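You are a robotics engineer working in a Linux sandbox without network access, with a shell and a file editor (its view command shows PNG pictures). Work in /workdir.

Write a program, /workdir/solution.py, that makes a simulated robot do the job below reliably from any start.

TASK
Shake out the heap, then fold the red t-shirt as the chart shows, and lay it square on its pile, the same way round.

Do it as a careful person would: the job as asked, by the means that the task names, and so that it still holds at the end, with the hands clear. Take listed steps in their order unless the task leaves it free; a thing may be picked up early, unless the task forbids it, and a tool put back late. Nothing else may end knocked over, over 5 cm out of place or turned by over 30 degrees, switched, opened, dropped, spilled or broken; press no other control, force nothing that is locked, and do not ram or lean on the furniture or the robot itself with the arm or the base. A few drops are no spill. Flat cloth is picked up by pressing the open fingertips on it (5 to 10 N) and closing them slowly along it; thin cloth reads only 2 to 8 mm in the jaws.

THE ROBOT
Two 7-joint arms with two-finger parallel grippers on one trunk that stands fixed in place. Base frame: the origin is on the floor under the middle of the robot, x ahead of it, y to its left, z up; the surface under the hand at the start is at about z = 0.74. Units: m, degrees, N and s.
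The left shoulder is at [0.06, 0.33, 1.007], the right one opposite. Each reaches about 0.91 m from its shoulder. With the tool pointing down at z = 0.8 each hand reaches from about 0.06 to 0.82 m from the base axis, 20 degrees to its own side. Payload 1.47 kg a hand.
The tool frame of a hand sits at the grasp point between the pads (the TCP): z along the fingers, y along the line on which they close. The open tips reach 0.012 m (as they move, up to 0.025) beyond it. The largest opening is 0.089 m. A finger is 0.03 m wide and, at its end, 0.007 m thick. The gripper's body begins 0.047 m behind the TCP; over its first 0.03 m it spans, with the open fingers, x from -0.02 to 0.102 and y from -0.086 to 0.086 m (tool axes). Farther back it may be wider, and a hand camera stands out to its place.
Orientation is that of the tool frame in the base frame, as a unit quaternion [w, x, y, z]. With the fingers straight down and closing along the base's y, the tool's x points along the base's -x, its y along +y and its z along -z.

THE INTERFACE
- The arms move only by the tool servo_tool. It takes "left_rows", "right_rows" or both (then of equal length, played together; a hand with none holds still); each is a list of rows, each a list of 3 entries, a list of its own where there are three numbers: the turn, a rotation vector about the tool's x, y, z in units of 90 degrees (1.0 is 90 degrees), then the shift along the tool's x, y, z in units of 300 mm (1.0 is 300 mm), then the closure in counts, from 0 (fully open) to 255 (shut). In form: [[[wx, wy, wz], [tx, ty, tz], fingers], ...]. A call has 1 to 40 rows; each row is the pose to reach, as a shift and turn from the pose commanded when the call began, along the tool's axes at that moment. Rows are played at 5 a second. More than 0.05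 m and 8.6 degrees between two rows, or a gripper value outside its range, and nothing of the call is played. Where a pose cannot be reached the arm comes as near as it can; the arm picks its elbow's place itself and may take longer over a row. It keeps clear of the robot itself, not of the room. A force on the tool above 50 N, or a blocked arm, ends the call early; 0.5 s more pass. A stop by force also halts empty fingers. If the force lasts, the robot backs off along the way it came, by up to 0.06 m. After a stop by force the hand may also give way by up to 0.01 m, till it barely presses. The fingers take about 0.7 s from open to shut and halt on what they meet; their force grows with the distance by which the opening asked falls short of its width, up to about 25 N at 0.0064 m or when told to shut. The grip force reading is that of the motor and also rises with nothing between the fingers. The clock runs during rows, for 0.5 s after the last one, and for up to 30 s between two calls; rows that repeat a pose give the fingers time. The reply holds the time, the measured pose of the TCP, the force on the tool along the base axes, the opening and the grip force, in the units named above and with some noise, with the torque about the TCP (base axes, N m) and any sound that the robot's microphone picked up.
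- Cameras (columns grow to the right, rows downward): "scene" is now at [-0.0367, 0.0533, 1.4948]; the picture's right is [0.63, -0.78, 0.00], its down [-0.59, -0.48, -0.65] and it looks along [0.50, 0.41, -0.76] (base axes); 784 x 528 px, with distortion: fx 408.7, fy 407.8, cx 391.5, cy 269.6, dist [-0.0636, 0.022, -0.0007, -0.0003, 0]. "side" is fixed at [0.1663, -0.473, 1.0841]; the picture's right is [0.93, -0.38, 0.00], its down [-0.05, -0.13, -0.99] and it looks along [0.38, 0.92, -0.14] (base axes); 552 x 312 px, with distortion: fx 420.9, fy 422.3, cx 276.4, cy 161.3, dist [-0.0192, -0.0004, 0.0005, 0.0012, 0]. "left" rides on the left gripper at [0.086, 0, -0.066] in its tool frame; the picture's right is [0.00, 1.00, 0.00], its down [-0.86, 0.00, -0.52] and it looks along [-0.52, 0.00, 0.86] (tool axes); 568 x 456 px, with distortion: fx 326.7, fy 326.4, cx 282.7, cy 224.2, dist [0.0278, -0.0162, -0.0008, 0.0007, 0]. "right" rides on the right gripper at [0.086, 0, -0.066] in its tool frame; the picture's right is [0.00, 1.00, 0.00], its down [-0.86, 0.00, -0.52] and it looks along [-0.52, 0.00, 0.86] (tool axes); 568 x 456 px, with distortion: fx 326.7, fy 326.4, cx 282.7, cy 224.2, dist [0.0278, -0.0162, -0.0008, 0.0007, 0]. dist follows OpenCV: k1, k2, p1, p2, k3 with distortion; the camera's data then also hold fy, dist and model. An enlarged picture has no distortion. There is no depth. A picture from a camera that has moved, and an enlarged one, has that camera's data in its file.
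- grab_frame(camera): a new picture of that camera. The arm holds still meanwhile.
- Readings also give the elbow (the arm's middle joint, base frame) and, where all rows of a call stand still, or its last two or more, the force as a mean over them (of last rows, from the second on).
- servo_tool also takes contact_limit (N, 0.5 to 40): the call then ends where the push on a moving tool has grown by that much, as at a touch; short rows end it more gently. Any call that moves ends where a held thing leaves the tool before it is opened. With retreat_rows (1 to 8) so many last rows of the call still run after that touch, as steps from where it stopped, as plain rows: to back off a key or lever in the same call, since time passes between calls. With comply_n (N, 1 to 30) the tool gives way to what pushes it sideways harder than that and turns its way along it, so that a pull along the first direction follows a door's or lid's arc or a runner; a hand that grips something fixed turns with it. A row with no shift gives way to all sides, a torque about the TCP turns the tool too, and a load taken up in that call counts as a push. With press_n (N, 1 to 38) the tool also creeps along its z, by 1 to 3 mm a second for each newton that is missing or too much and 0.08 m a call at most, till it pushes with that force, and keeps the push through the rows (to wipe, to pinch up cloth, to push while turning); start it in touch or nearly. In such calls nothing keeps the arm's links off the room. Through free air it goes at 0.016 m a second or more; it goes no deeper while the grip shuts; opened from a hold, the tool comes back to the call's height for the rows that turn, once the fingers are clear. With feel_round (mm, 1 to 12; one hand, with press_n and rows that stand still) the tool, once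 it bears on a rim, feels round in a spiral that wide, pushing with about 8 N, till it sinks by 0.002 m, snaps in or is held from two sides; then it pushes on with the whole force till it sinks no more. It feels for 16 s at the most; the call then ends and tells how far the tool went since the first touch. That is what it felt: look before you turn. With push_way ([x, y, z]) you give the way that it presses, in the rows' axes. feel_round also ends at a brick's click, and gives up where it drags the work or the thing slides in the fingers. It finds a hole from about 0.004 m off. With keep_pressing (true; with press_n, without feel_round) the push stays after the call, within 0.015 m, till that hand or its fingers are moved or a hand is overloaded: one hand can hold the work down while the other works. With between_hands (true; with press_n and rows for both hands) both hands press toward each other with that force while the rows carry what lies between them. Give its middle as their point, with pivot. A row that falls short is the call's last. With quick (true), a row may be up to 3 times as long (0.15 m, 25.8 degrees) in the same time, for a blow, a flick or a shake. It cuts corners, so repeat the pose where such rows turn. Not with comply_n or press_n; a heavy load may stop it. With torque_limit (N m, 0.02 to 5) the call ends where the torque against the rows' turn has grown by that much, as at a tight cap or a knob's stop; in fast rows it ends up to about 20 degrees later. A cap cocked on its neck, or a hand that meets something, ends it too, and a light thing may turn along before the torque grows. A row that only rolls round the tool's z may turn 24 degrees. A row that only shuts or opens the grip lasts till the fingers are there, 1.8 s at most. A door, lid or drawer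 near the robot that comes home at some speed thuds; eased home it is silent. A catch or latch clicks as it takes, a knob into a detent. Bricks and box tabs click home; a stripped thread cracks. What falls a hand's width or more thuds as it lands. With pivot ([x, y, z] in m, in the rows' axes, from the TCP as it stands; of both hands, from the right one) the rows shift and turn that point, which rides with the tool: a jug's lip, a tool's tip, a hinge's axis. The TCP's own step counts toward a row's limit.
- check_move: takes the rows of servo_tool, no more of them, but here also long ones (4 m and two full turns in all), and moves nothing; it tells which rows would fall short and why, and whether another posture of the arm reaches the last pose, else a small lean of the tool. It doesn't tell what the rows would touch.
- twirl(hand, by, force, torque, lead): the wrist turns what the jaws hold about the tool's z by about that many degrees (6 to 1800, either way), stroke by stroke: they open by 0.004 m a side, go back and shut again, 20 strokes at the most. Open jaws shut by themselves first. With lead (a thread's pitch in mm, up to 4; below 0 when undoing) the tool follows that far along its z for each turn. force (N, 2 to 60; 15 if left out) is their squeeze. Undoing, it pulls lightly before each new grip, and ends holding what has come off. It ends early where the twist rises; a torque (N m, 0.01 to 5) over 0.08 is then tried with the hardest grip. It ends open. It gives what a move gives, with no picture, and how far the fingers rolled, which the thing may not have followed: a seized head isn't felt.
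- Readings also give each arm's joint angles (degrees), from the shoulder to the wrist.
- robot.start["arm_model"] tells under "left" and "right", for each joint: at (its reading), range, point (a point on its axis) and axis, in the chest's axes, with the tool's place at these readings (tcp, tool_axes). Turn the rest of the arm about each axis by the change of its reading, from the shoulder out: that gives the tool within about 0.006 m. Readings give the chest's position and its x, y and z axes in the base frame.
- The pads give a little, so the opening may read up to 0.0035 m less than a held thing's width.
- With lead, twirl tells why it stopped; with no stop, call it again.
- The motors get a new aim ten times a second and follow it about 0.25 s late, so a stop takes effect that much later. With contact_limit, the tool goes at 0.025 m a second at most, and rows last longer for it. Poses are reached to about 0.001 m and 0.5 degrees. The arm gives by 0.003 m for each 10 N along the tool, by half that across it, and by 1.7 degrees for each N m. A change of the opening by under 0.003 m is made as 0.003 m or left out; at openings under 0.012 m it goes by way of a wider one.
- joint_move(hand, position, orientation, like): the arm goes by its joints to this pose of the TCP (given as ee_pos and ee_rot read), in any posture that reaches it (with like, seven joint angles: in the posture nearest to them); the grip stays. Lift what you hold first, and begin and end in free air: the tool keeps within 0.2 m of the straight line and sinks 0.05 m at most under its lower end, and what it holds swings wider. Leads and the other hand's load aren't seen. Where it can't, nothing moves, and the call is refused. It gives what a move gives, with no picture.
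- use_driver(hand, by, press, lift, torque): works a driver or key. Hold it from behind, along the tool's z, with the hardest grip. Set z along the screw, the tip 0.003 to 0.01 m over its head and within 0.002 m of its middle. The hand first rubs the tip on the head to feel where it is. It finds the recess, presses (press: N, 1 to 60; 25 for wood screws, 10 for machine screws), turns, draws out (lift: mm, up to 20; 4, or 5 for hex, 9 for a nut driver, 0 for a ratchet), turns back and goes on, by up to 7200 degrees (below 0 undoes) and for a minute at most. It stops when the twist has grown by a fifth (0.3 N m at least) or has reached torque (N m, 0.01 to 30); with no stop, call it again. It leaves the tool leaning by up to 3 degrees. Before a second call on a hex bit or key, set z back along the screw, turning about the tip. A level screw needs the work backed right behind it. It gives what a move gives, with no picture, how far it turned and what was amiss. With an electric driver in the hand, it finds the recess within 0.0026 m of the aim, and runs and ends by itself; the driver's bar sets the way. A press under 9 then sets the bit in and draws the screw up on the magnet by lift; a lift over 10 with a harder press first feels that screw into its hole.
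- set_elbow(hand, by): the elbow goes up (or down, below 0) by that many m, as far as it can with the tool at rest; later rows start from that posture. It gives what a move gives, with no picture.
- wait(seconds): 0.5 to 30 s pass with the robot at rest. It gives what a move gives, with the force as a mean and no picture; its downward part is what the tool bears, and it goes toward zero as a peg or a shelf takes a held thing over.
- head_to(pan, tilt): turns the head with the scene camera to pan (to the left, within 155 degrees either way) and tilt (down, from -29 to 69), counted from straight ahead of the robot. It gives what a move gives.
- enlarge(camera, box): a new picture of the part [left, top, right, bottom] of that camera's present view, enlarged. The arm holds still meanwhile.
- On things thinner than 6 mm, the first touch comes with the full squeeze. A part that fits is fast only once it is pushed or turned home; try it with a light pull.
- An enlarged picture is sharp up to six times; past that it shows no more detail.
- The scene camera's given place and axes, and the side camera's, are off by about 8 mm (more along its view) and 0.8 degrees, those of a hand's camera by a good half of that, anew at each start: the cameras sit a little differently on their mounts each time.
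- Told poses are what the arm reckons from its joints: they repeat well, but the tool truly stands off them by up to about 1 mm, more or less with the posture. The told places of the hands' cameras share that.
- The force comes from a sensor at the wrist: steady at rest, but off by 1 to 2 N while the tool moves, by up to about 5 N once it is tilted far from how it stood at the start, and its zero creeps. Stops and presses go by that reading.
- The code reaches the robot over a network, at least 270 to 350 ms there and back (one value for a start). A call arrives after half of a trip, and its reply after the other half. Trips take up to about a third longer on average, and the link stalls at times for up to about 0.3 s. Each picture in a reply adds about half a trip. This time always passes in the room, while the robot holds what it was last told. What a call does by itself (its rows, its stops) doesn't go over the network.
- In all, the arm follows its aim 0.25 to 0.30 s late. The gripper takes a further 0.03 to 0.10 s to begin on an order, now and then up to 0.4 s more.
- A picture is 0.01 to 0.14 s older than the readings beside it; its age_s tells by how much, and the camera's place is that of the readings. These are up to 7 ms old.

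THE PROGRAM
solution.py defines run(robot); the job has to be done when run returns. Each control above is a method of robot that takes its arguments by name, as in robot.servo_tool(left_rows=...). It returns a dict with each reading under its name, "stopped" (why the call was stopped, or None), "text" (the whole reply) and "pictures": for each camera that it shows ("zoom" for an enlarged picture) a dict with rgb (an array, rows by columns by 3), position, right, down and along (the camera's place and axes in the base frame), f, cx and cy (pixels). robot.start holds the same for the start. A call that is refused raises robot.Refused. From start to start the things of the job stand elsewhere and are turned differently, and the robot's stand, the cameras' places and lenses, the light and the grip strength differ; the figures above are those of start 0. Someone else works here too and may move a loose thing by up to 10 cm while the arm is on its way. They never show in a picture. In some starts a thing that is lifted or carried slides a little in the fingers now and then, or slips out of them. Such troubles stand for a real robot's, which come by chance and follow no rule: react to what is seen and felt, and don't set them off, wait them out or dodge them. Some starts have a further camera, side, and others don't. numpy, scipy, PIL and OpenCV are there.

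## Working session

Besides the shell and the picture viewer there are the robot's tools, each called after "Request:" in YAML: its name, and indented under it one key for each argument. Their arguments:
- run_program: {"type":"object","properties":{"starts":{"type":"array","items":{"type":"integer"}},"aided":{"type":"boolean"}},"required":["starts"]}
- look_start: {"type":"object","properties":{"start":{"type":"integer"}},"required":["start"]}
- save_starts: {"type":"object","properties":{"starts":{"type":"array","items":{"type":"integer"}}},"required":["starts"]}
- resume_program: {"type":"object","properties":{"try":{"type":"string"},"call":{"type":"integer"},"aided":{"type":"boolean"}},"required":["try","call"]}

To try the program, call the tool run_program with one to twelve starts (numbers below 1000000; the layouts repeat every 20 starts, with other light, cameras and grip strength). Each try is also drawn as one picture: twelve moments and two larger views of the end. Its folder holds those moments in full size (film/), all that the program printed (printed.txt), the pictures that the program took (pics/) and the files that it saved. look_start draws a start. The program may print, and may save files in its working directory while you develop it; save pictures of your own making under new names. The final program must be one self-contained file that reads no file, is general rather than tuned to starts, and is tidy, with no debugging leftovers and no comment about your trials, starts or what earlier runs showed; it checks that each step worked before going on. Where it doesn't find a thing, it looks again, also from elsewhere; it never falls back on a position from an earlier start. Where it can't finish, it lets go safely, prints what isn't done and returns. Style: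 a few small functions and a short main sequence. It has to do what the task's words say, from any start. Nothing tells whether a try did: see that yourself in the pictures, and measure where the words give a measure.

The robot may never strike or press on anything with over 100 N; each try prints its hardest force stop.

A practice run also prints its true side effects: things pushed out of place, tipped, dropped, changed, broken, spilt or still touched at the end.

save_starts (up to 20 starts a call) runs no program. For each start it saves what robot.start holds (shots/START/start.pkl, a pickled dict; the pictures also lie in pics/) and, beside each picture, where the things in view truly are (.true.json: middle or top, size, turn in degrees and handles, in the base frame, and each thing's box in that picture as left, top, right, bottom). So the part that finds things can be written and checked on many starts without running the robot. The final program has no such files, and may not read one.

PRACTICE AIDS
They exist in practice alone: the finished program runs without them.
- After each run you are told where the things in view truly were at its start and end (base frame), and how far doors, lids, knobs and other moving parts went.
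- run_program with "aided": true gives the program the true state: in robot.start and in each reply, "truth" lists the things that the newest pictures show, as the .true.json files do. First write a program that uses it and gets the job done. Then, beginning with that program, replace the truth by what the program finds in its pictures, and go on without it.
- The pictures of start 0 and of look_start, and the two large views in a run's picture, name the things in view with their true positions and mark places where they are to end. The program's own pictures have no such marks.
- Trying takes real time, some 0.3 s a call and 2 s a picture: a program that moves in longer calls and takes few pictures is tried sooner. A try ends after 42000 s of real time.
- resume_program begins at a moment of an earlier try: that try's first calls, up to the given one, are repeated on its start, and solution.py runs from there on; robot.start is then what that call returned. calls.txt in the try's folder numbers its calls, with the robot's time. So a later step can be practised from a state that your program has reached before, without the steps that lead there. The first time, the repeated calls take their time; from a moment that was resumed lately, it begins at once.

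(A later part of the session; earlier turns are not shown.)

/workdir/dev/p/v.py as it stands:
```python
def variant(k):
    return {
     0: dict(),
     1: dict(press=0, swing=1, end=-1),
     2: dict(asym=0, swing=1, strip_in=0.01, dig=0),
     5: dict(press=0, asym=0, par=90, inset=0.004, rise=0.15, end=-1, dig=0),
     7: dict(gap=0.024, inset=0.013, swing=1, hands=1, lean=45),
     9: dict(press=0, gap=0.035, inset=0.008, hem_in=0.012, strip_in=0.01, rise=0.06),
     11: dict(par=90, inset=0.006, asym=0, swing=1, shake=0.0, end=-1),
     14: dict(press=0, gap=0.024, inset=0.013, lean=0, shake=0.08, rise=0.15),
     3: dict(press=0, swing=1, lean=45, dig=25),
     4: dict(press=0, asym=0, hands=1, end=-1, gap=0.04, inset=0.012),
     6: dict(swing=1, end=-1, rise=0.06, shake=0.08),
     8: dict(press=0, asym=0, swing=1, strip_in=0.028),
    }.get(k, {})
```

View /workdir/dev/m1.png

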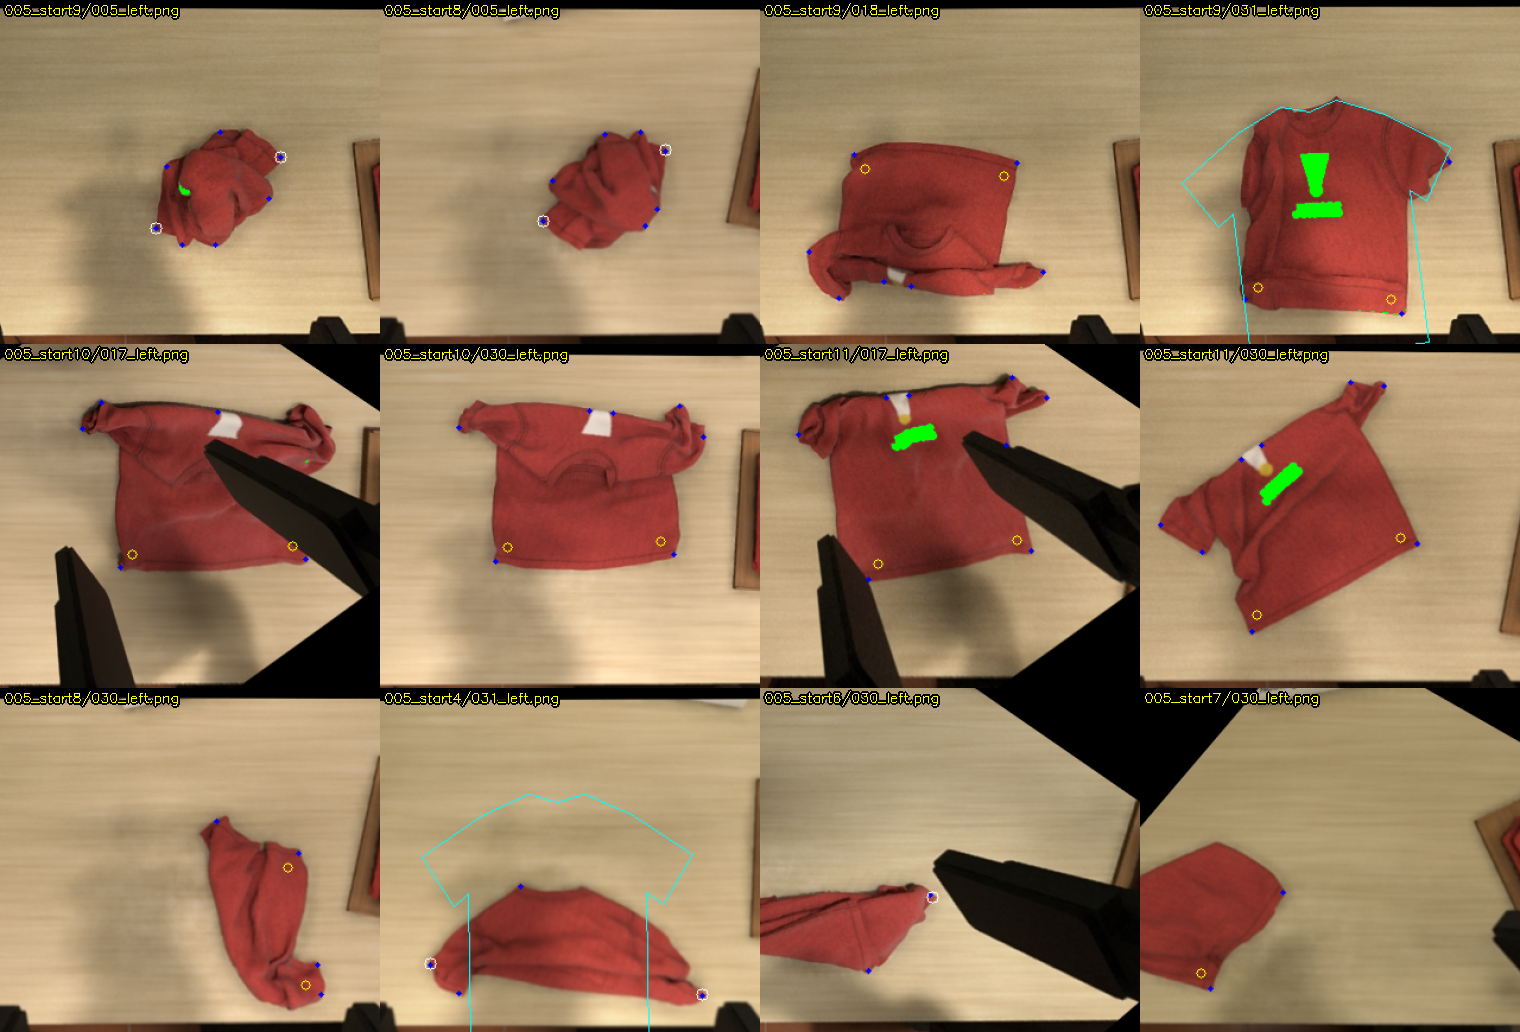

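```bash
cd /workdir; cat dev/mk.sh; cat dev/p/a_motion.py; cat dev/p/b_sight.py
```

```text
#!/bin/bash
cd /workdir/dev/p; cat a_motion.py b_sight.py c_job.py z_dev.py v.py > ${1:-/workdir/solution.py}
"""Shake out a heaped t-shirt, fold it as the chart shows and lay it on its pile."""
from collections import namedtuple

import cv2
import numpy as np
from scipy import ndimage, optimize
from scipy.spatial.transform import Rotation, Slerp

HANDS = ('left', 'right')
SHOULDER = {'left': np.array([0.06, 0.33, 1.007]), 'right': np.array([0.06, -0.33, 1.007])}
TABLE = 0.74
DOWN = Rotation.from_euler('x', 180, degrees=True)
WRIST, WRIST_REACH = 0.26, (0.24, 0.69)
GRIP_COUNTS = [255, 210, 170, 130, 80, 0]
GRIP_GAP = [0.0, 0.0155, 0.0296, 0.0435, 0.061, 0.089]
GRIP_TIP = [0.0245, 0.0253, 0.0249, 0.0237, 0.0208, 0.0122]

Pose = namedtuple('Pose', 'tip rot gap')


class Setback(Exception):
    """A step did not go as planned."""


def unit(angle):
    return np.array([np.cos(np.radians(angle)), np.sin(np.radians(angle))])


def bearing(vector):
    return float(np.degrees(np.arctan2(vector[1], vector[0])))


def wrap(angle, period=360):
    return (angle + period / 2) % period - period / 2


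def norm(vector):
    return np.linalg.norm(vector, axis=-1)


def leaning(toward, angle):
    """The turn that swings downward fingers by angle toward that bearing."""
    return Rotation.from_rotvec(np.r_[unit(toward - 90), 0] * angle, degrees=True)


def radial(hand, xy):
    return bearing(xy[:2] - SHOULDER[hand][:2])


def lean_needed(hand, tip, rot=DOWN):
    """How far the fingers must lean away from the shoulder (or toward it, below 0) for the wrist to reach."""
    leans = np.array(sorted(range(-30, 76), key=abs))
    wrists = tip - leaning(radial(hand, tip), leans[:, None]).apply(rot.apply([0, 0, WRIST]))
    reach = norm(wrists - SHOULDER[hand])
    return leans[np.argmin(np.abs(reach - np.clip(reach, *WRIST_REACH)))]


def pose(hand, xy, height, heading, gap=0.0, toward=0.0, lean=0.0):
    """Fingertips at height over the table, the camera's side at heading, leaning as asked and as reach needs."""
    tip = np.r_[xy, TABLE + height]
    rot = leaning(toward, lean) * Rotation.from_euler('z', heading, degrees=True) * DOWN
    rot = leaning(radial(hand, tip), lean_needed(hand, tip, rot)) * rot
    across, along = np.abs(rot.as_matrix()[2, :2])
    return Pose(tip + [0, 0, 0.011 * across + (gap / 2 + 0.007) * along], rot, gap)


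def tcp(p):
    return p.tip - p.rot.apply([0, 0, np.interp(p.gap, GRIP_GAP, GRIP_TIP)])


def shifted(p, by, gap=None):
    return Pose(p.tip + by, p.rot, p.gap if gap is None else gap)


class Arms:
    """Plays paths given in the base frame and keeps track of the commanded poses."""

    def __init__(self, robot):
        self.robot, self.state = robot, robot.start
        self.at = {hand: Pose(None, None, GRIP_GAP[-1]) for hand in HANDS}
        self.resync(HANDS)

    def measured(self, hand):
        rot, gap = Rotation.from_quat(np.roll(self.state[hand + '_ee_rot'], -1)), self.at[hand].gap
        return Pose(self.state[hand + '_ee_pos'] + rot.apply([0, 0, np.interp(gap, GRIP_GAP, GRIP_TIP)]), rot, gap)

    def resync(self, hands):
        self.at.update({hand: self.measured(hand) for hand in hands})

    def force(self, hand):
        return np.array(self.state[hand + '_ft_force'])

    def holds(self, hand):
        return self.state[hand + '_opening'] > 0.001

    def jump(self, hand, goal, like):
        self.state = self.robot.joint_move(hand=hand, position=tcp(goal).tolist(),
                                           orientation=np.roll(goal.rot.as_quat(), 1).tolist(), like=like)
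        self.resync([hand])

    def steps(self, legs, speed):
        """Cuts legs ({hand: Pose}, optionally with 'speed' or 'rows') into rows of 0.2 s."""
        now = {hand: self.at[hand] for hand in HANDS if any(hand in leg for leg in legs)}
        path = []
        for leg in legs:
            goal = {hand: leg.get(hand, now[hand]) for hand in now}
            length = max(max(norm(tcp(goal[h]) - tcp(now[h])), 0.34 * (goal[h].rot * now[h].rot.inv()).magnitude())
                         for h in now)
            count = max(leg.get('rows', 1), int(np.ceil(5 * length / leg.get('speed', speed))))
            turns = {h: Slerp([0, 1], Rotation.concatenate([now[h].rot, goal[h].rot])) for h in now}
            path += [{h: Pose(now[h].tip * (1 - t) + goal[h].tip * t, turns[h](t), now[h].gap * (1 - t) + goal[h].gap * t)
                      for h in now} for t in np.arange(1, count + 1) / count]
            now = goal
        return path

    def move(self, *legs, speed=0.22, **options):
        path = self.steps(legs, speed)
        for first in range(0, len(path), 40):
            self.play(path[first:first + 40], options)

    def play(self, path, options):
        call = dict(options)
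        for hand in path[0]:
            poses = [self.at[hand]] + [step[hand] for step in path]
            back = poses[0].rot.inv()
            call[hand + '_rows'] = [[((back * p.rot).as_rotvec(degrees=True) / 90).tolist(),
                                     (back.apply(tcp(p) - tcp(poses[0])) / 0.3).tolist(),
                                     round(float(np.interp(p.gap, GRIP_GAP, GRIP_COUNTS)))] for p in poses[1:]]
            if any(norm(tcp(a) - tcp(b)) > 0.0495 or (a.rot * b.rot.inv()).magnitude() > 0.148 for a, b in zip(poses, poses[1:])):
                call['quick'] = True
        self.state = self.robot.servo_tool(**call)
        self.at.update(path[-1])
        astray = max(norm(self.measured(hand).tip - self.at[hand].tip) for hand in path[0]) > 0.025
        note(self, path, call, astray)  # DEV
        if self.state['stopped'] or astray or 'press_n' in options:
            self.resync(path[0])
            if not options:
                raise Setback(self.state['stopped'] or 'a move fell short')


# ---------------------------------------------------------------- seeing

CELL = 0.002
PLAN = np.dstack(np.meshgrid(np.arange(0.12, 0.86, CELL), np.arange(-0.2, 1.0, CELL), indexing='ij'))
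CAMERA = np.array([0.086, 0.0, -0.09])
FOLDED = np.array([0.22, 0.18])
# Half the shirt's outline, as (down from the collar, out from the middle).
NECK, SHOULDER_END, CUFF_TOP, CUFF_FOOT, ARMPIT, HEM = HALF_OUTLINE = np.array(
    [(0.0, 0.047), (0.035, 0.125), (0.105, 0.228), (0.188, 0.176), (0.168, 0.15), (0.425, 0.15)])
OUTLINE = np.vstack([[(0.014, 0.0)], HALF_OUTLINE, HALF_OUTLINE[::-1] * [1, -1]])


class Frame(namedtuple('Frame', 'origin angle')):
    """A place and direction on the table; its own points are (along, to the left)."""

    def world(self, points):
        return self.origin + np.asarray(points) @ [unit(self.angle), unit(self.angle + 90)]

    def own(self, points):
        return (points - self.origin) @ np.transpose([unit(self.angle), unit(self.angle + 90)])


def project(picture, points, skew=(0.0, 0.0)):
    """Pixels of base-frame points; skew is the error of the camera's aim."""
    local = (points - picture['position']) @ np.transpose([picture['right'], picture['down'], picture['along']])
    local = local @ Rotation.from_rotvec([*skew, 0]).as_matrix()
    flat = np.clip(local[..., :2] / np.maximum(local[..., 2:], 1e-3), -1.5, 1.5)
    k1, k2 = picture.get('dist', (0, 0))[:2]
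    r2 = np.sum(flat ** 2, -1, keepdims=True)
    return flat * (1 + k1 * r2 + k2 * r2 ** 2) * [picture['f'], picture.get('fy', picture['f'])] + [picture['cx'], picture['cy']]


def rectify(picture, points, skew=(0.0, 0.0)):
    pixels = project(picture, points, skew).astype(np.float32)
    return cv2.remap(picture['rgb'], pixels, None, cv2.INTER_LINEAR)


def cloth_and_print(image):
    """Masks of the red cloth (with what it encloses) and of the light print on it."""
    r, g, b = np.moveaxis(cv2.GaussianBlur(image.astype(np.float32), (0, 0), 0.6), -1, 0)
    red = ndimage.binary_opening((r > 1.9 * g + 3) & (g < 1.45 * b + 6))
    cloth = ndimage.binary_fill_holes(ndimage.binary_closing(red))
    if not red.any():
        return cloth, red
    return cloth, cloth & (g > 1.8 * np.median(g[red])) & (r > 0.8 * np.median(r[red]))


def pieces(mask):
    labels, count = ndimage.label(mask)
    return [labels == k for k in range(1, count + 1) if np.sum(labels == k) * CELL ** 2 > 0.004]


def border(mask):
    """The outer edge of a mask as points on the table, anticlockwise."""
    cells = max(cv2.findContours(mask.astype(np.uint8), cv2.RETR_EXTERNAL, cv2.CHAIN_APPROX_NONE)[0], key=len)[:, 0]
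    return ndimage.gaussian_filter1d(PLAN[cells[:, 1], cells[:, 0]], 1.0, axis=0, mode='wrap')


def area_of(polygon):
    cells = (polygon - PLAN[0, 0])[:, ::-1] / CELL
    return cv2.fillPoly(np.zeros(PLAN.shape[:2], np.uint8), [np.round(cells * 16).astype(np.int32)], 1, shift=4) > 0


def depth(mask):
    """Signed distance from the mask's edge, above 0 inside."""
    return CELL * (ndimage.distance_transform_edt(mask) - ndimage.distance_transform_edt(~mask))


def sample(field, points):
    return ndimage.map_coordinates(field, ((points - PLAN[0, 0]) / CELL).T, order=1, mode='nearest')


def along(polygon, step=0.006):
    return np.vstack([np.linspace(a, b, max(int(norm(b - a) / step), 1), endpoint=False)
                      for a, b in zip(polygon, np.roll(polygon, -1, 0))])


def fit_outline(mask, outline, guesses):
    """The frame in which the outline best follows the mask's edge."""
    field, points = depth(mask), along(outline)
    fits = [optimize.least_squares(lambda p: sample(field, Frame(p[:2], p[2]).world(points)), [*guess.origin, guess.angle],
                                   x_scale=[1, 1, 300], loss='cauchy', f_scale=0.004, diff_step=1e-3) for guess in guesses]
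    best = min(fits, key=lambda fit: fit.cost).x
    return Frame(best[:2], best[2])


def corners(edge, arm=18):
    """Indices of the edge's convex corners, and the angle at every point."""
    ahead, behind = np.roll(edge, -arm, 0) - edge, np.roll(edge, arm, 0) - edge
    angle = np.degrees(np.arctan2(behind[:, 1], behind[:, 0]) - np.arctan2(ahead[:, 1], ahead[:, 0])) % 360
    return np.flatnonzero((angle == ndimage.minimum_filter1d(angle, arm, mode='wrap')) & (angle < 135)), angle


def find_hem(edge):
    """The two square corners with a straight edge of the hem's length between them, if they show."""
    best, found = 3.0, None
    indices = corners(edge)[0]
    for i in indices:
        ring = np.roll(edge, -i, 0)
        for j in (indices - i) % len(edge):
            if not 0.2 < norm(ring[j] - ring[0]) < 0.33 or j > len(edge) / 2:
                continue
            own = Frame(ring[0], bearing(ring[j] - ring[0])).own(ring)
            slants = [bearing(own[-k]) - 90 for k in (25, 55)] + [bearing(own[(j + k) % len(own)] - own[j]) - 90 for k in (25, 55)]
            misfit = abs(own[j, 0] - 2 * HEM[1]) / 0.06 + np.abs(own[:j, 1]).max() / 0.04 + np.abs(slants).sum() / 80
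            if misfit < best:
                best, found = misfit, (ring[0], ring[j])
    log('  hem misfit', round(best, 2), found)  # DEV
    return found


def find_ends(edge):
    """The two corners that lie farthest apart."""
    indices, angle = corners(edge)
    sharpness = np.clip(135 - angle, 0, 60) * 0.0004
    score = norm(edge[:, None] - edge) + sharpness[:, None] + sharpness
    return edge[list(np.unravel_index(np.argmax(score), score.shape))]


Pile = namedtuple('Pile', 'frame size height')


def rectangle(frame, size):
    return frame.world(np.array([(1, 1), (-1, 1), (-1, -1), (1, -1)]) * size / 2)


def folded_shirt(cloth, light):
    """Frame (toward the collar), size and print's middle of a neat folded shirt lying face up, or None."""
    for piece in sorted(pieces(cloth), key=lambda piece: -np.sum(piece & light)):
        centre, size, angle = cv2.minAreaRect(border(piece).astype(np.float32))
        size, angle = (size, angle) if size[0] > size[1] else (size[::-1], angle + 90)
        if np.abs(size - FOLDED).max() < 0.05 and piece.sum() * CELL ** 2 > 0.82 * np.prod(size) and (light & piece).sum() > 400:
            middle = PLAN[light & piece].mean(0)
            angle += 180 * ((middle - centre) @ unit(angle) > 0)
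            return Frame(np.array(centre), wrap(angle)), np.array(size), middle
    return None


class Eyes:
    """Looks down with the left hand's camera."""

    def __init__(self, arms):
        self.arms, self.skew, self.pile = arms, (0.0, 0.0), None

    def plan(self, picture, height):
        return cloth_and_print(rectify(picture, np.dstack([PLAN, np.full(PLAN.shape[:2], TABLE + height)]), self.skew))

    def viewpoint(self, xy, height=0.56, heading=0.0):
        view = pose('left', xy, height, heading, GRIP_GAP[-1], heading, 25)
        return pose('left', xy - view.rot.apply(CAMERA)[:2] + 0.05 * unit(heading), height - 0.11, heading, GRIP_GAP[-1], heading, 25)

    def picture(self, view, *first):
        self.arms.move(*first, {'left': view, 'right': PARKED, 'speed': 0.55}, {'rows': 2})
        reply = self.arms.robot.grab_frame(camera='left')
        truth_of(reply)  # DEV
        return reply['pictures']['left']

    def find_pile(self):
        for xy in ((0.43, 0.25), (0.43, 0.0), (0.5, 0.55)):
            first = self.picture(self.viewpoint(np.array(xy), 0.62))
            seen = folded_shirt(*self.plan(first, 0.05))
            if seen:
                break
        else:
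            raise Setback('the pile is not to be seen')
        middle = seen[0].origin
        pictures = [first] + [self.picture(self.viewpoint(middle, 0.55, radial('left', middle) + turn)) for turn in (-50, 80)]
        found = [folded_shirt(*self.plan(picture, 0.05)) for picture in pictures]
        if None in found:
            raise Setback('the pile is not to be seen')
        pixels = [project(picture, np.r_[shirt[2], TABLE + 0.05], self.skew) for picture, shirt in zip(pictures, found)]
        solved = optimize.least_squares(
            lambda p: np.ravel([project(picture, p[:3], p[3:]) - pixel for picture, pixel in zip(pictures, pixels)]),
            [*middle, TABLE + 0.05, 0, 0]).x
        self.skew, height = solved[3:], solved[2] - TABLE
        self.pile = Pile(*folded_shirt(*self.plan(pictures[-1], height))[:2], height)
        log('pile', self.pile, 'skew', self.skew)  # DEV

    def shirt(self, xy=(0.44, 0.47), height=0.62):
        """Masks of the loose shirt and of its print."""
        for place in (xy, (0.44, 0.75), (0.44, 0.15)):
            cloth, light = self.plan(self.picture(self.viewpoint(np.array(place), height)), 0.006)
            off_pile = -depth(area_of(rectangle(*self.pile[:2])))
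            found = [piece for piece in pieces(cloth & (off_pile > 0.012) & ~self.shadow()) if (off_pile[piece] > 0.08).any()]
            if found:
                mask = max(found, key=lambda piece: np.sum(off_pile[piece]))
                return mask, light & mask
        raise Setback('the shirt is not to be seen')

    def shadow(self):
        """The part of the table that the pile hides from the camera."""
        view = self.arms.at['left']
        eye = view.tip + view.rot.apply(CAMERA)
        top = rectangle(self.pile.frame, self.pile.size + 0.024)
        return area_of(eye[:2] + (top - eye[:2]) / (1 - self.pile.height / (eye[2] - TABLE)))

    def print_faces_robot(self):
        """Whether the head's camera sees the print on the shirt that hangs between the hands."""
        left, right = (self.arms.at[hand].tip for hand in HANDS)
        across, drop = np.meshgrid(np.linspace(-0.2, 1.2, 180), np.arange(0.03, 0.45, CELL))
        reply = self.arms.robot.grab_frame(camera='scene')
        truth_of(reply)  # DEV
        image = rectify(reply['pictures']['scene'], left + across[..., None] * (right - left) - drop[..., None] * [0, 0, 1])
        log('  print cells', cloth_and_print(image)[1].sum())  # DEV
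        return cloth_and_print(image)[1].sum() > 100


PARKED = pose('right', np.array([0.4, -0.22]), 0.33, 20, GRIP_GAP[-1])
```

```bash
cd /workdir; cat dev/p/c_job.py; cat dev/p/z_dev.py; cat dev/p/v.py
```

```text
# ---------------------------------------------------------------- handling cloth

SIGN = {'left': 1, 'right': -1}
Spot = namedtuple('Spot', 'xy inward')


def heading_for(hand, spot):
    """A wrist heading that closes the fingers across the edge, or level if the hand must lean to get there."""
    natural = radial(hand, spot.xy)
    crosswise = wrap(spot.inward + 90 - natural, 180)
    lean = abs(lean_needed(hand, np.r_[spot.xy, TABLE]))
    limit = np.degrees(np.arcsin(min(1.0, 0.06 / max(np.sin(np.radians(lean)), 1e-3))))
    return natural + np.clip(crosswise, -limit, limit)


class Hold:
    """Cloth pinched by one hand or both."""

    def __init__(self, arms, spots, gap=0.035, thick=0.003, dig=0.0):
        self.arms, self.hands = arms, list(spots)
        self.heading = {hand: heading_for(hand, spot) for hand, spot in spots.items()}
        self.start = {hand: spot.xy for hand, spot in spots.items()}
        span = self.start['left'] - self.start.get('right', self.start['left'])
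        self.width, self.line = norm(span), bearing(span)
        self.splay = 13.0 * (0 < self.width < 0.22)
        self.pinch(spots, gap, thick, dig)

    def one(self, hand, xy, height, turn=0.0, lean=(0.0, 0.0), gap=0.0):
        lean = np.asarray(lean) - SIGN[hand] * self.splay * unit(self.line + turn)
        return pose(hand, xy, height, self.heading[hand] + turn, gap, bearing(lean), norm(lean))

    def both(self, middle, height, line, lean=(0.0, 0.0), **pace):
        """A leg that brings the middle of the held edge there, with line as the bearing from right hand to left."""
        turn = wrap(line - self.line) if self.width else line - self.line
        return {**{hand: self.one(hand, middle + SIGN[hand] * self.width / 2 * unit(line), height, turn, lean)
                   for hand in self.hands}, **pace}

    def middle(self):
        return np.mean([self.arms.at[hand].tip[:2] for hand in self.hands], 0)

    def pinch(self, spots, gap, thick, dig):
        arms = self.arms

        def leg(height, opening=gap, **pace):
            shift = {hand: unit(self.heading[hand] + 90) * np.cos(np.radians(self.heading[hand] + 90 - spot.inward))
                     * (gap - opening) / 2 * V['asym'] for hand, spot in spots.items()}
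            return {**{hand: self.one(hand, spot.xy + shift[hand], height, 0, dig * opening / gap * unit(spot.inward), opening)
                       for hand, spot in spots.items()}, **pace}

        arms.move(leg(0.14, speed=0.5), leg(thick + 0.04), leg(thick + 0.015, rows=2), {'rows': 1})
        arms.resync(self.hands)
        if V['press']:
            arms.move(leg(thick + 0.002, rows=2), {'rows': 3}, press_n=7)
            level = {hand: arms.at[hand].tip[2] - leg(0)[hand].tip[2] for hand in self.hands}
            arms.move({**{hand: leg(level[hand], 0.0)[hand] for hand in self.hands}, 'rows': 3}, press_n=7)
        else:
            arms.move(leg(thick, rows=2))
            level = {hand: thick + np.clip((arms.force(hand)[2] - 7) / 2500, -0.002, 0.006) for hand in self.hands}
            arms.move({hand: leg(level[hand])[hand] for hand in self.hands}, {**{hand: leg(level[hand], 0.0)[hand] for hand in self.hands}, 'rows': 3})
        self.width = norm(arms.at['left'].tip[:2] - arms.at[self.hands[-1] if self.hands[0] == 'left' else self.hands[0]].tip[:2])
        self.check()

    def check(self):
        if not all(self.arms.holds(hand) for hand in self.hands):
            raise Setback('the cloth is not in the fingers')

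    def carry(self, *legs, speed=0.22):
        self.arms.move(*legs, speed=speed)
        self.check()


def let_go(arms, hands=HANDS, gap=0.035):
    """Opens the fingers, draws them back along themselves and rises."""
    def leg(back, up, **pace):
        return {**{hand: shifted(arms.at[hand], arms.at[hand].rot.apply([0, 0, -back]) + [0, 0, up], gap) for hand in hands}, **pace}

    arms.move(leg(0, 0.003, rows=2), {'rows': 1}, leg(0.035, 0.01), leg(0.035, max(0.02, TABLE + 0.12 - arms.at[hands[0]].tip[2])))


def assign(spots):
    """Gives two spots to the hands."""
    return dict(zip(HANDS, sorted(spots, key=lambda spot: -spot.xy @ unit(65))))


def in_reach(spots):
    return all(lean_needed(hand, np.r_[spot.xy, TABLE]) <= 44 for hand, spot in spots.items())


# ---------------------------------------------------------------- shaking out and spreading

SHAKING_PLACE = np.array([0.42, 0.4])


def lift_and_shake(hold, line, height, widest):
    """Lifts the cloth clear, draws it taut between the hands and shakes it."""
    arms = hold.arms
    hold.carry(hold.both(hold.middle(), 0.12, hold.line), hold.both((hold.middle() + SHAKING_PLACE) / 2, 0.3, hold.line + wrap(line - hold.line) / 3),
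               hold.both(SHAKING_PLACE, height, line), speed=0.33)
    hold.splay = 0.0
    while hold.width < widest and (arms.force('right') - arms.force('left'))[:2] @ unit(line) < 4:
        hold.width = min(widest, hold.width + (0.05 if hold.width < 0.3 else 0.025))
        hold.carry(hold.both(SHAKING_PLACE, height, line))
    low = hold.both(SHAKING_PLACE + V['shake'] * unit(line - 90), height - 0.11, line)
    hold.carry(*[low, hold.both(SHAKING_PLACE, height, line)] * 3, {'rows': 2}, speed=0.7)


def shake_by_ends(arms, spots):
    """Shakes the shirt by two far ends and lays it so that the part that hung lowest lies open."""
    hold = Hold(arms, spots, gap=0.045, thick=0.005)
    lift_and_shake(hold, 78, 0.46, 0.46)
    track = Frame(np.array([0.29, 0.48]), -12)
    hold.carry(*[hold.both(track.world((s, 0)), height, 78) for s, height in ((0.0, 0.36), (0.0, 0.3), (0.17, 0.14), (0.29, 0.04))], speed=0.3)
    hold.width -= 0.015
    arms.move(hold.both(hold.middle(), 0.035, 78))
    let_go(arms, gap=0.05)


def hem_spots(hem):
    frame = Frame(hem[0], bearing(hem[1] - hem[0]))
    return [Spot(frame.world((s, V['hem_in'])), frame.angle + 90) for s in (0.02, norm(hem[1] - hem[0]) - 0.02)]


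def lay_crosswise(hold):
    """Lays the hem pointing away from the robot, so that the hands can change corners."""
    hold.carry(*[hold.both(np.array([0.44, y]), height, line) for y, height, line in
                 ((0.43, 0.46, 36), (0.47, 0.42, 0), (0.46, 0.17, 0), (0.35, 0.055, 0), (0.3, 0.012, 0))], speed=0.3)
    let_go(hold.arms)


def lay_flat(hold, place):
    def leg(s, height, **pace):
        return hold.both(place.world((s, 0)), height, place.angle + 90, **pace)

    if V['swing']:
        start = [leg(0.28, 0.46, speed=0.4), leg(0.02, 0.42, speed=0.55), leg(0.02, 0.35, speed=0.5), leg(0.19, 0.19, speed=0.4)]
    else:
        start = [leg(-0.01, 0.44), {'rows': 2}, leg(-0.01, 0.39), leg(0.2, 0.18)]
    hold.carry(*start, leg(0.35, 0.04), leg(0.4, 0.008), speed=0.25)
    let_go(hold.arms)


def folding_place(pile):
    """Where the spread shirt keeps clear of the pile and both hands reach its ends."""
    off_pile = -depth(area_of(rectangle(*pile[:2])))
    for y in np.arange(0.45, 0.56, 0.005):
        place = Frame(np.array([0.235, y]), -16.0)
        if sample(off_pile, place.world(along(OUTLINE))).min() > 0.04:
            break
    return place


def spread(arms, eyes):
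    """Shakes the shirt out till it lies flat and face down; gives its frame."""
    swap = False
    for _ in range(4):
        mask, light = eyes.shirt()
        edge = border(mask)
        hem = find_hem(edge)
        if hem is None:
            ends = find_ends(edge)
            inward = [bearing(PLAN[mask & (norm(PLAN - end) < 0.04)].mean(0) - end) for end in ends]
            log('ends', ends, inward)  # DEV
            shake_by_ends(arms, assign([Spot(end + 0.02 * unit(way), way) for end, way in zip(ends, inward)]))
            continue
        spots = assign(hem_spots(hem))
        if swap:
            spots = dict(zip(HANDS, sorted(spots.values(), key=lambda spot: spot.xy[0])))
        hold = Hold(arms, spots)
        place = folding_place(eyes.pile)
        lift_and_shake(hold, place.angle + 90, 0.52, 0.262)
        swap = eyes.print_faces_robot()
        if swap:
            lay_crosswise(hold)
            continue
        lay_flat(hold, place)
        mask, light = eyes.shirt()
        frame = fit_outline(mask, OUTLINE, [place])
        log('place', place, 'frame', frame, 'missing', (-depth(mask))[area_of(frame.world(OUTLINE))].max(), 'light', light.sum())  # DEV
        return frame, mask
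    raise Setback('the shirt does not lie flat')


# ---------------------------------------------------------------- folding

HALF_WIDTH = 0.088


def fold_over(hold, goal, rise, lean, height=0.012):
    """Carries the held edge in an arc to the goal and lets go."""
    start = hold.middle()
    back = unit(bearing(start - goal))
    hold.carry(*[hold.both(start + (goal - start) * (1 - np.cos(t)) / 2, 0.003 + height * t / np.pi + rise * np.sin(t), hold.line, back * lean * t / np.pi)
                 for t in np.linspace(0, np.pi, 7)[1:]], speed=0.2)
    let_go(hold.arms, hold.hands, 0.03)


def fold_in(arms, frame, point, inward):
    """Folds the edge at that point of the shirt over the nearer side line."""
    side, gap = np.sign(point[1]), V['gap']
    spot = Spot(frame.world(point + V['inset'] * unit(inward)), frame.angle + inward + V['par'])
    hold = Hold(arms, {'left': spot}, gap)
    s, out = point + (V['inset'] + gap / 2 * (V['par'] == 0)) * unit(inward)
    travel = abs(out) - HALF_WIDTH
    fold_over(hold, frame.world((s, side * (HALF_WIDTH - max(travel, 0.035)))), 0.01 + 0.65 * travel, V['lean'])


def fold_sides(arms, eyes, frame, mask):
    for side in (1, -1):
        cuff, root = (CUFF_TOP + CUFF_FOOT) / 2 * [1, side], np.array([0.09, 0.11 * side])
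        ray = np.linspace(root, root + 1.2 * (cuff - root), 60)
        fold_in(arms, frame, ray[np.flatnonzero(sample(mask * 1.0, frame.world(ray)) > 0.5)[-1]], bearing(root - cuff))
        for _ in range(2):
            mask, _ = eyes.shirt()
            own = frame.own(border(mask))
            farthest = own[np.argmax(own[:, 1] * side + 0.03 * own[:, 0])]
            log('side', side, [round(float((own[np.abs(own[:, 0] - s) < 0.004, 1] * side).max(initial=0)), 3) for s in np.arange(0.03, 0.43, 0.04)], farthest)  # DEV
            if farthest[1] * side < HALF_WIDTH + 0.022 or _ is None:
                break
            near = own[norm(own - farthest) < 0.03]
            farthest[0] = min(farthest[0], near[:, 0].max() - 0.016)
            fold_in(arms, frame, farthest, -90 * side)
        else:
            mask, _ = eyes.shirt()
    return mask


def end_spots(mask, frame, end, inset, hands=2):
    """Spots at the two corners of the folded shirt's far (end 1) or near (end -1) edge."""
    own = frame.own(PLAN[mask])
    last = own[own[:, 0] * end > (own[:, 0] * end).max() - 0.07]
    right, left = np.percentile(last[:, 1], [1, 99])
    spots = {}
    for hand, out in zip(HANDS, (left - 0.026, right + 0.026) if hands == 2 else [(left + right) / 2]):
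        s = end * (own[np.abs(own[:, 1] - out) < 0.012, 0] * end).max()
        spots[hand] = Spot(frame.world((s - end * inset, out)), frame.angle + 90 + 90 * end)
    log('spots', spots)  # DEV
    return spots


def fold_hem(arms, frame, mask):
    hold = Hold(arms, end_spots(mask, frame, 1, V['strip_in'], V['hands']), 0.04, 0.004)
    fold_over(hold, frame.world((0.055, frame.own(hold.middle())[1])), V['rise'], 0, 0.02)


def turn_onto_pile(arms, eyes, frame, mask):
    end, pile = V['end'], eyes.pile
    length = np.ptp(frame.own(PLAN[mask])[:, 0])
    hold = Hold(arms, end_spots(mask, frame, end, 0.012, V['hands']), 0.055, 0.006, V['dig'] * (1 if end > 0 else 0.4))
    if V['hands'] == 1: hold.line = frame.angle + 90  # DEV
    line, start, hang = pile.frame.angle + 90, hold.middle(), length - 0.02
    inward = -end * unit(frame.angle)

    def leg(s, height, lean=0.0):
        return hold.both(pile.frame.world((end * s, 0)), pile.height + height, line, end * lean * unit(pile.frame.angle))

    hold.carry(hold.both(start + 0.02 * inward, 0.07, hold.line), hold.both(start + 0.1 * inward, 0.22, hold.line),
               hold.both(start + 0.1 * inward, 0.31, hold.line), leg(hang / 2 + 0.03, hang + 0.05), {'rows': 2})
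    for camera in ('scene', 'side'): peek(arms, camera)  # DEV
    hold.carry(leg(hang / 2 + 0.02, hang), leg(0.01, hang / 2 + 0.01, 10), leg(-hang / 2 + 0.05, 0.04, 20), leg(-hang / 2 + 0.01, 0.012, 22), speed=0.16)
    let_go(arms, hold.hands, 0.045)


def run(robot):
    V.update(variant(layout(robot))); log(V)  # DEV
    arms = Arms(robot)
    eyes = Eyes(arms)
    arms.jump('right', PARKED, [20, 0, 0, 100, 0, 60, 0])
    arms.jump('left', eyes.viewpoint(np.array([0.43, 0.25]), 0.62), [0, -20, 0, 90, 0, 80, 0])
    robot.head_to(pan=38, tilt=45)
    eyes.find_pile()
    try:
        frame, mask = spread(arms, eyes)
        peek(arms, 'side')  # DEV
        mask = fold_sides(arms, eyes, frame, mask)
        peek(arms, 'side')  # DEV
        fold_hem(arms, frame, mask)
        mask, _ = eyes.shirt((0.38, 0.42), 0.5)
        peek(arms, 'side')  # DEV
        turn_onto_pile(arms, eyes, frame, mask)
        eyes.picture(eyes.viewpoint(eyes.pile.frame.origin, 0.45))
        for camera in ('scene', 'side'): peek(arms, camera)  # DEV
    except Setback as why:
        print('Not done:', why)
        log('SETBACK', why)  # DEV
        let_go(arms)
        eyes.shirt()  # DEV

import time as _time
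LOG = open('log.txt', 'w'); T0 = _time.time()
np.set_printoptions(precision=3, suppress=True, linewidth=220)
def log(*a): print(*a, file=LOG); LOG.flush()
TRUTH = {}
def truth_of(r):
    t = next((t for t in r.get('truth', []) if t['name'] == 'red t-shirt'), None)
    if t: TRUTH.update(t); log('      truth', t['own_corners'], 'neck', t['neck'], 'open', t['lies_open'], 'top', t['top_z'], {k: v for k, v in t.items() if k not in ('own_corners', 'neck', 'lies_open', 'top_z', 'name', 'centre', 'corners', 'box')})
def note(arms, path, call, astray):
    s = arms.state
    log(f"  t{s['time']} r{_time.time()-T0:.0f} n{len(path)}", {k: v for k, v in call.items() if 'rows' not in k} or '', *[f"|{h[0]} {arms.measured(h).tip} e{norm(arms.measured(h).tip-arms.at[h].tip)*1000:.0f} F{s[h+'_ft_force']} o{s[h+'_opening']} q{[round(q) for q in s[h+'_joint angles']]}" for h in path[0]])
    if s['stopped']: log('    STOP', s['stopped'][:160])
    elif astray: log('    ASTRAY', s['text'][:700].replace('\n', ' / '))
LAYOUT = [[0.3899,0.455],[0.4393,0.4784],[0.3562,0.533],[0.3687,0.524],[0.3942,0.5019],[0.3609,0.5366],[0.4407,0.4849],[0.3447,0.5318],[0.437,0.4698],[0.3772,0.4017],[0.3888,0.5323],[0.366,0.525],[0.3856,0.5089],[0.3537,0.5339],[0.4116,0.4905],[0.349,0.4554],[0.4111,0.44],[0.3214,0.4474],[0.3551,0.3989],[0.3615,0.4357]]
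def layout(robot): return int(np.argmin(np.linalg.norm(np.array(LAYOUT) - robot.start['left_ee_pos'][:2], axis=1)))
def peek(arms, camera):
    if camera in arms.robot.start['pictures']: truth_of(arms.robot.grab_frame(camera=camera))
V = dict(asym=1, press=1, shake=0.04, hem_in=0.022, swing=0, gap=0.032, inset=0.018, par=0, lean=30, strip_in=0.022, hands=2, rise=0.1, end=1, dig=15)
def variant(k):
    return {
     0: dict(),
     1: dict(press=0, swing=1, end=-1),
     2: dict(asym=0, swing=1, strip_in=0.01, dig=0),
     5: dict(press=0, asym=0, par=90, inset=0.004, rise=0.15, end=-1, dig=0),
     7: dict(gap=0.024, inset=0.013, swing=1, hands=1, lean=45),
     9: dict(press=0, gap=0.035, inset=0.008, hem_in=0.012, strip_in=0.01, rise=0.06),
     11: dict(par=90, inset=0.006, asym=0, swing=1, shake=0.0, end=-1),
     14: dict(press=0, gap=0.024, inset=0.013, lean=0, shake=0.08, rise=0.15),
     3: dict(press=0, swing=1, lean=45, dig=25),
     4: dict(press=0, asym=0, hands=1, end=-1, gap=0.04, inset=0.012),
     6: dict(swing=1, end=-1, rise=0.06, shake=0.08),
     8: dict(press=0, asym=0, swing=1, strip_in=0.028),
    }.get(k, {})
```

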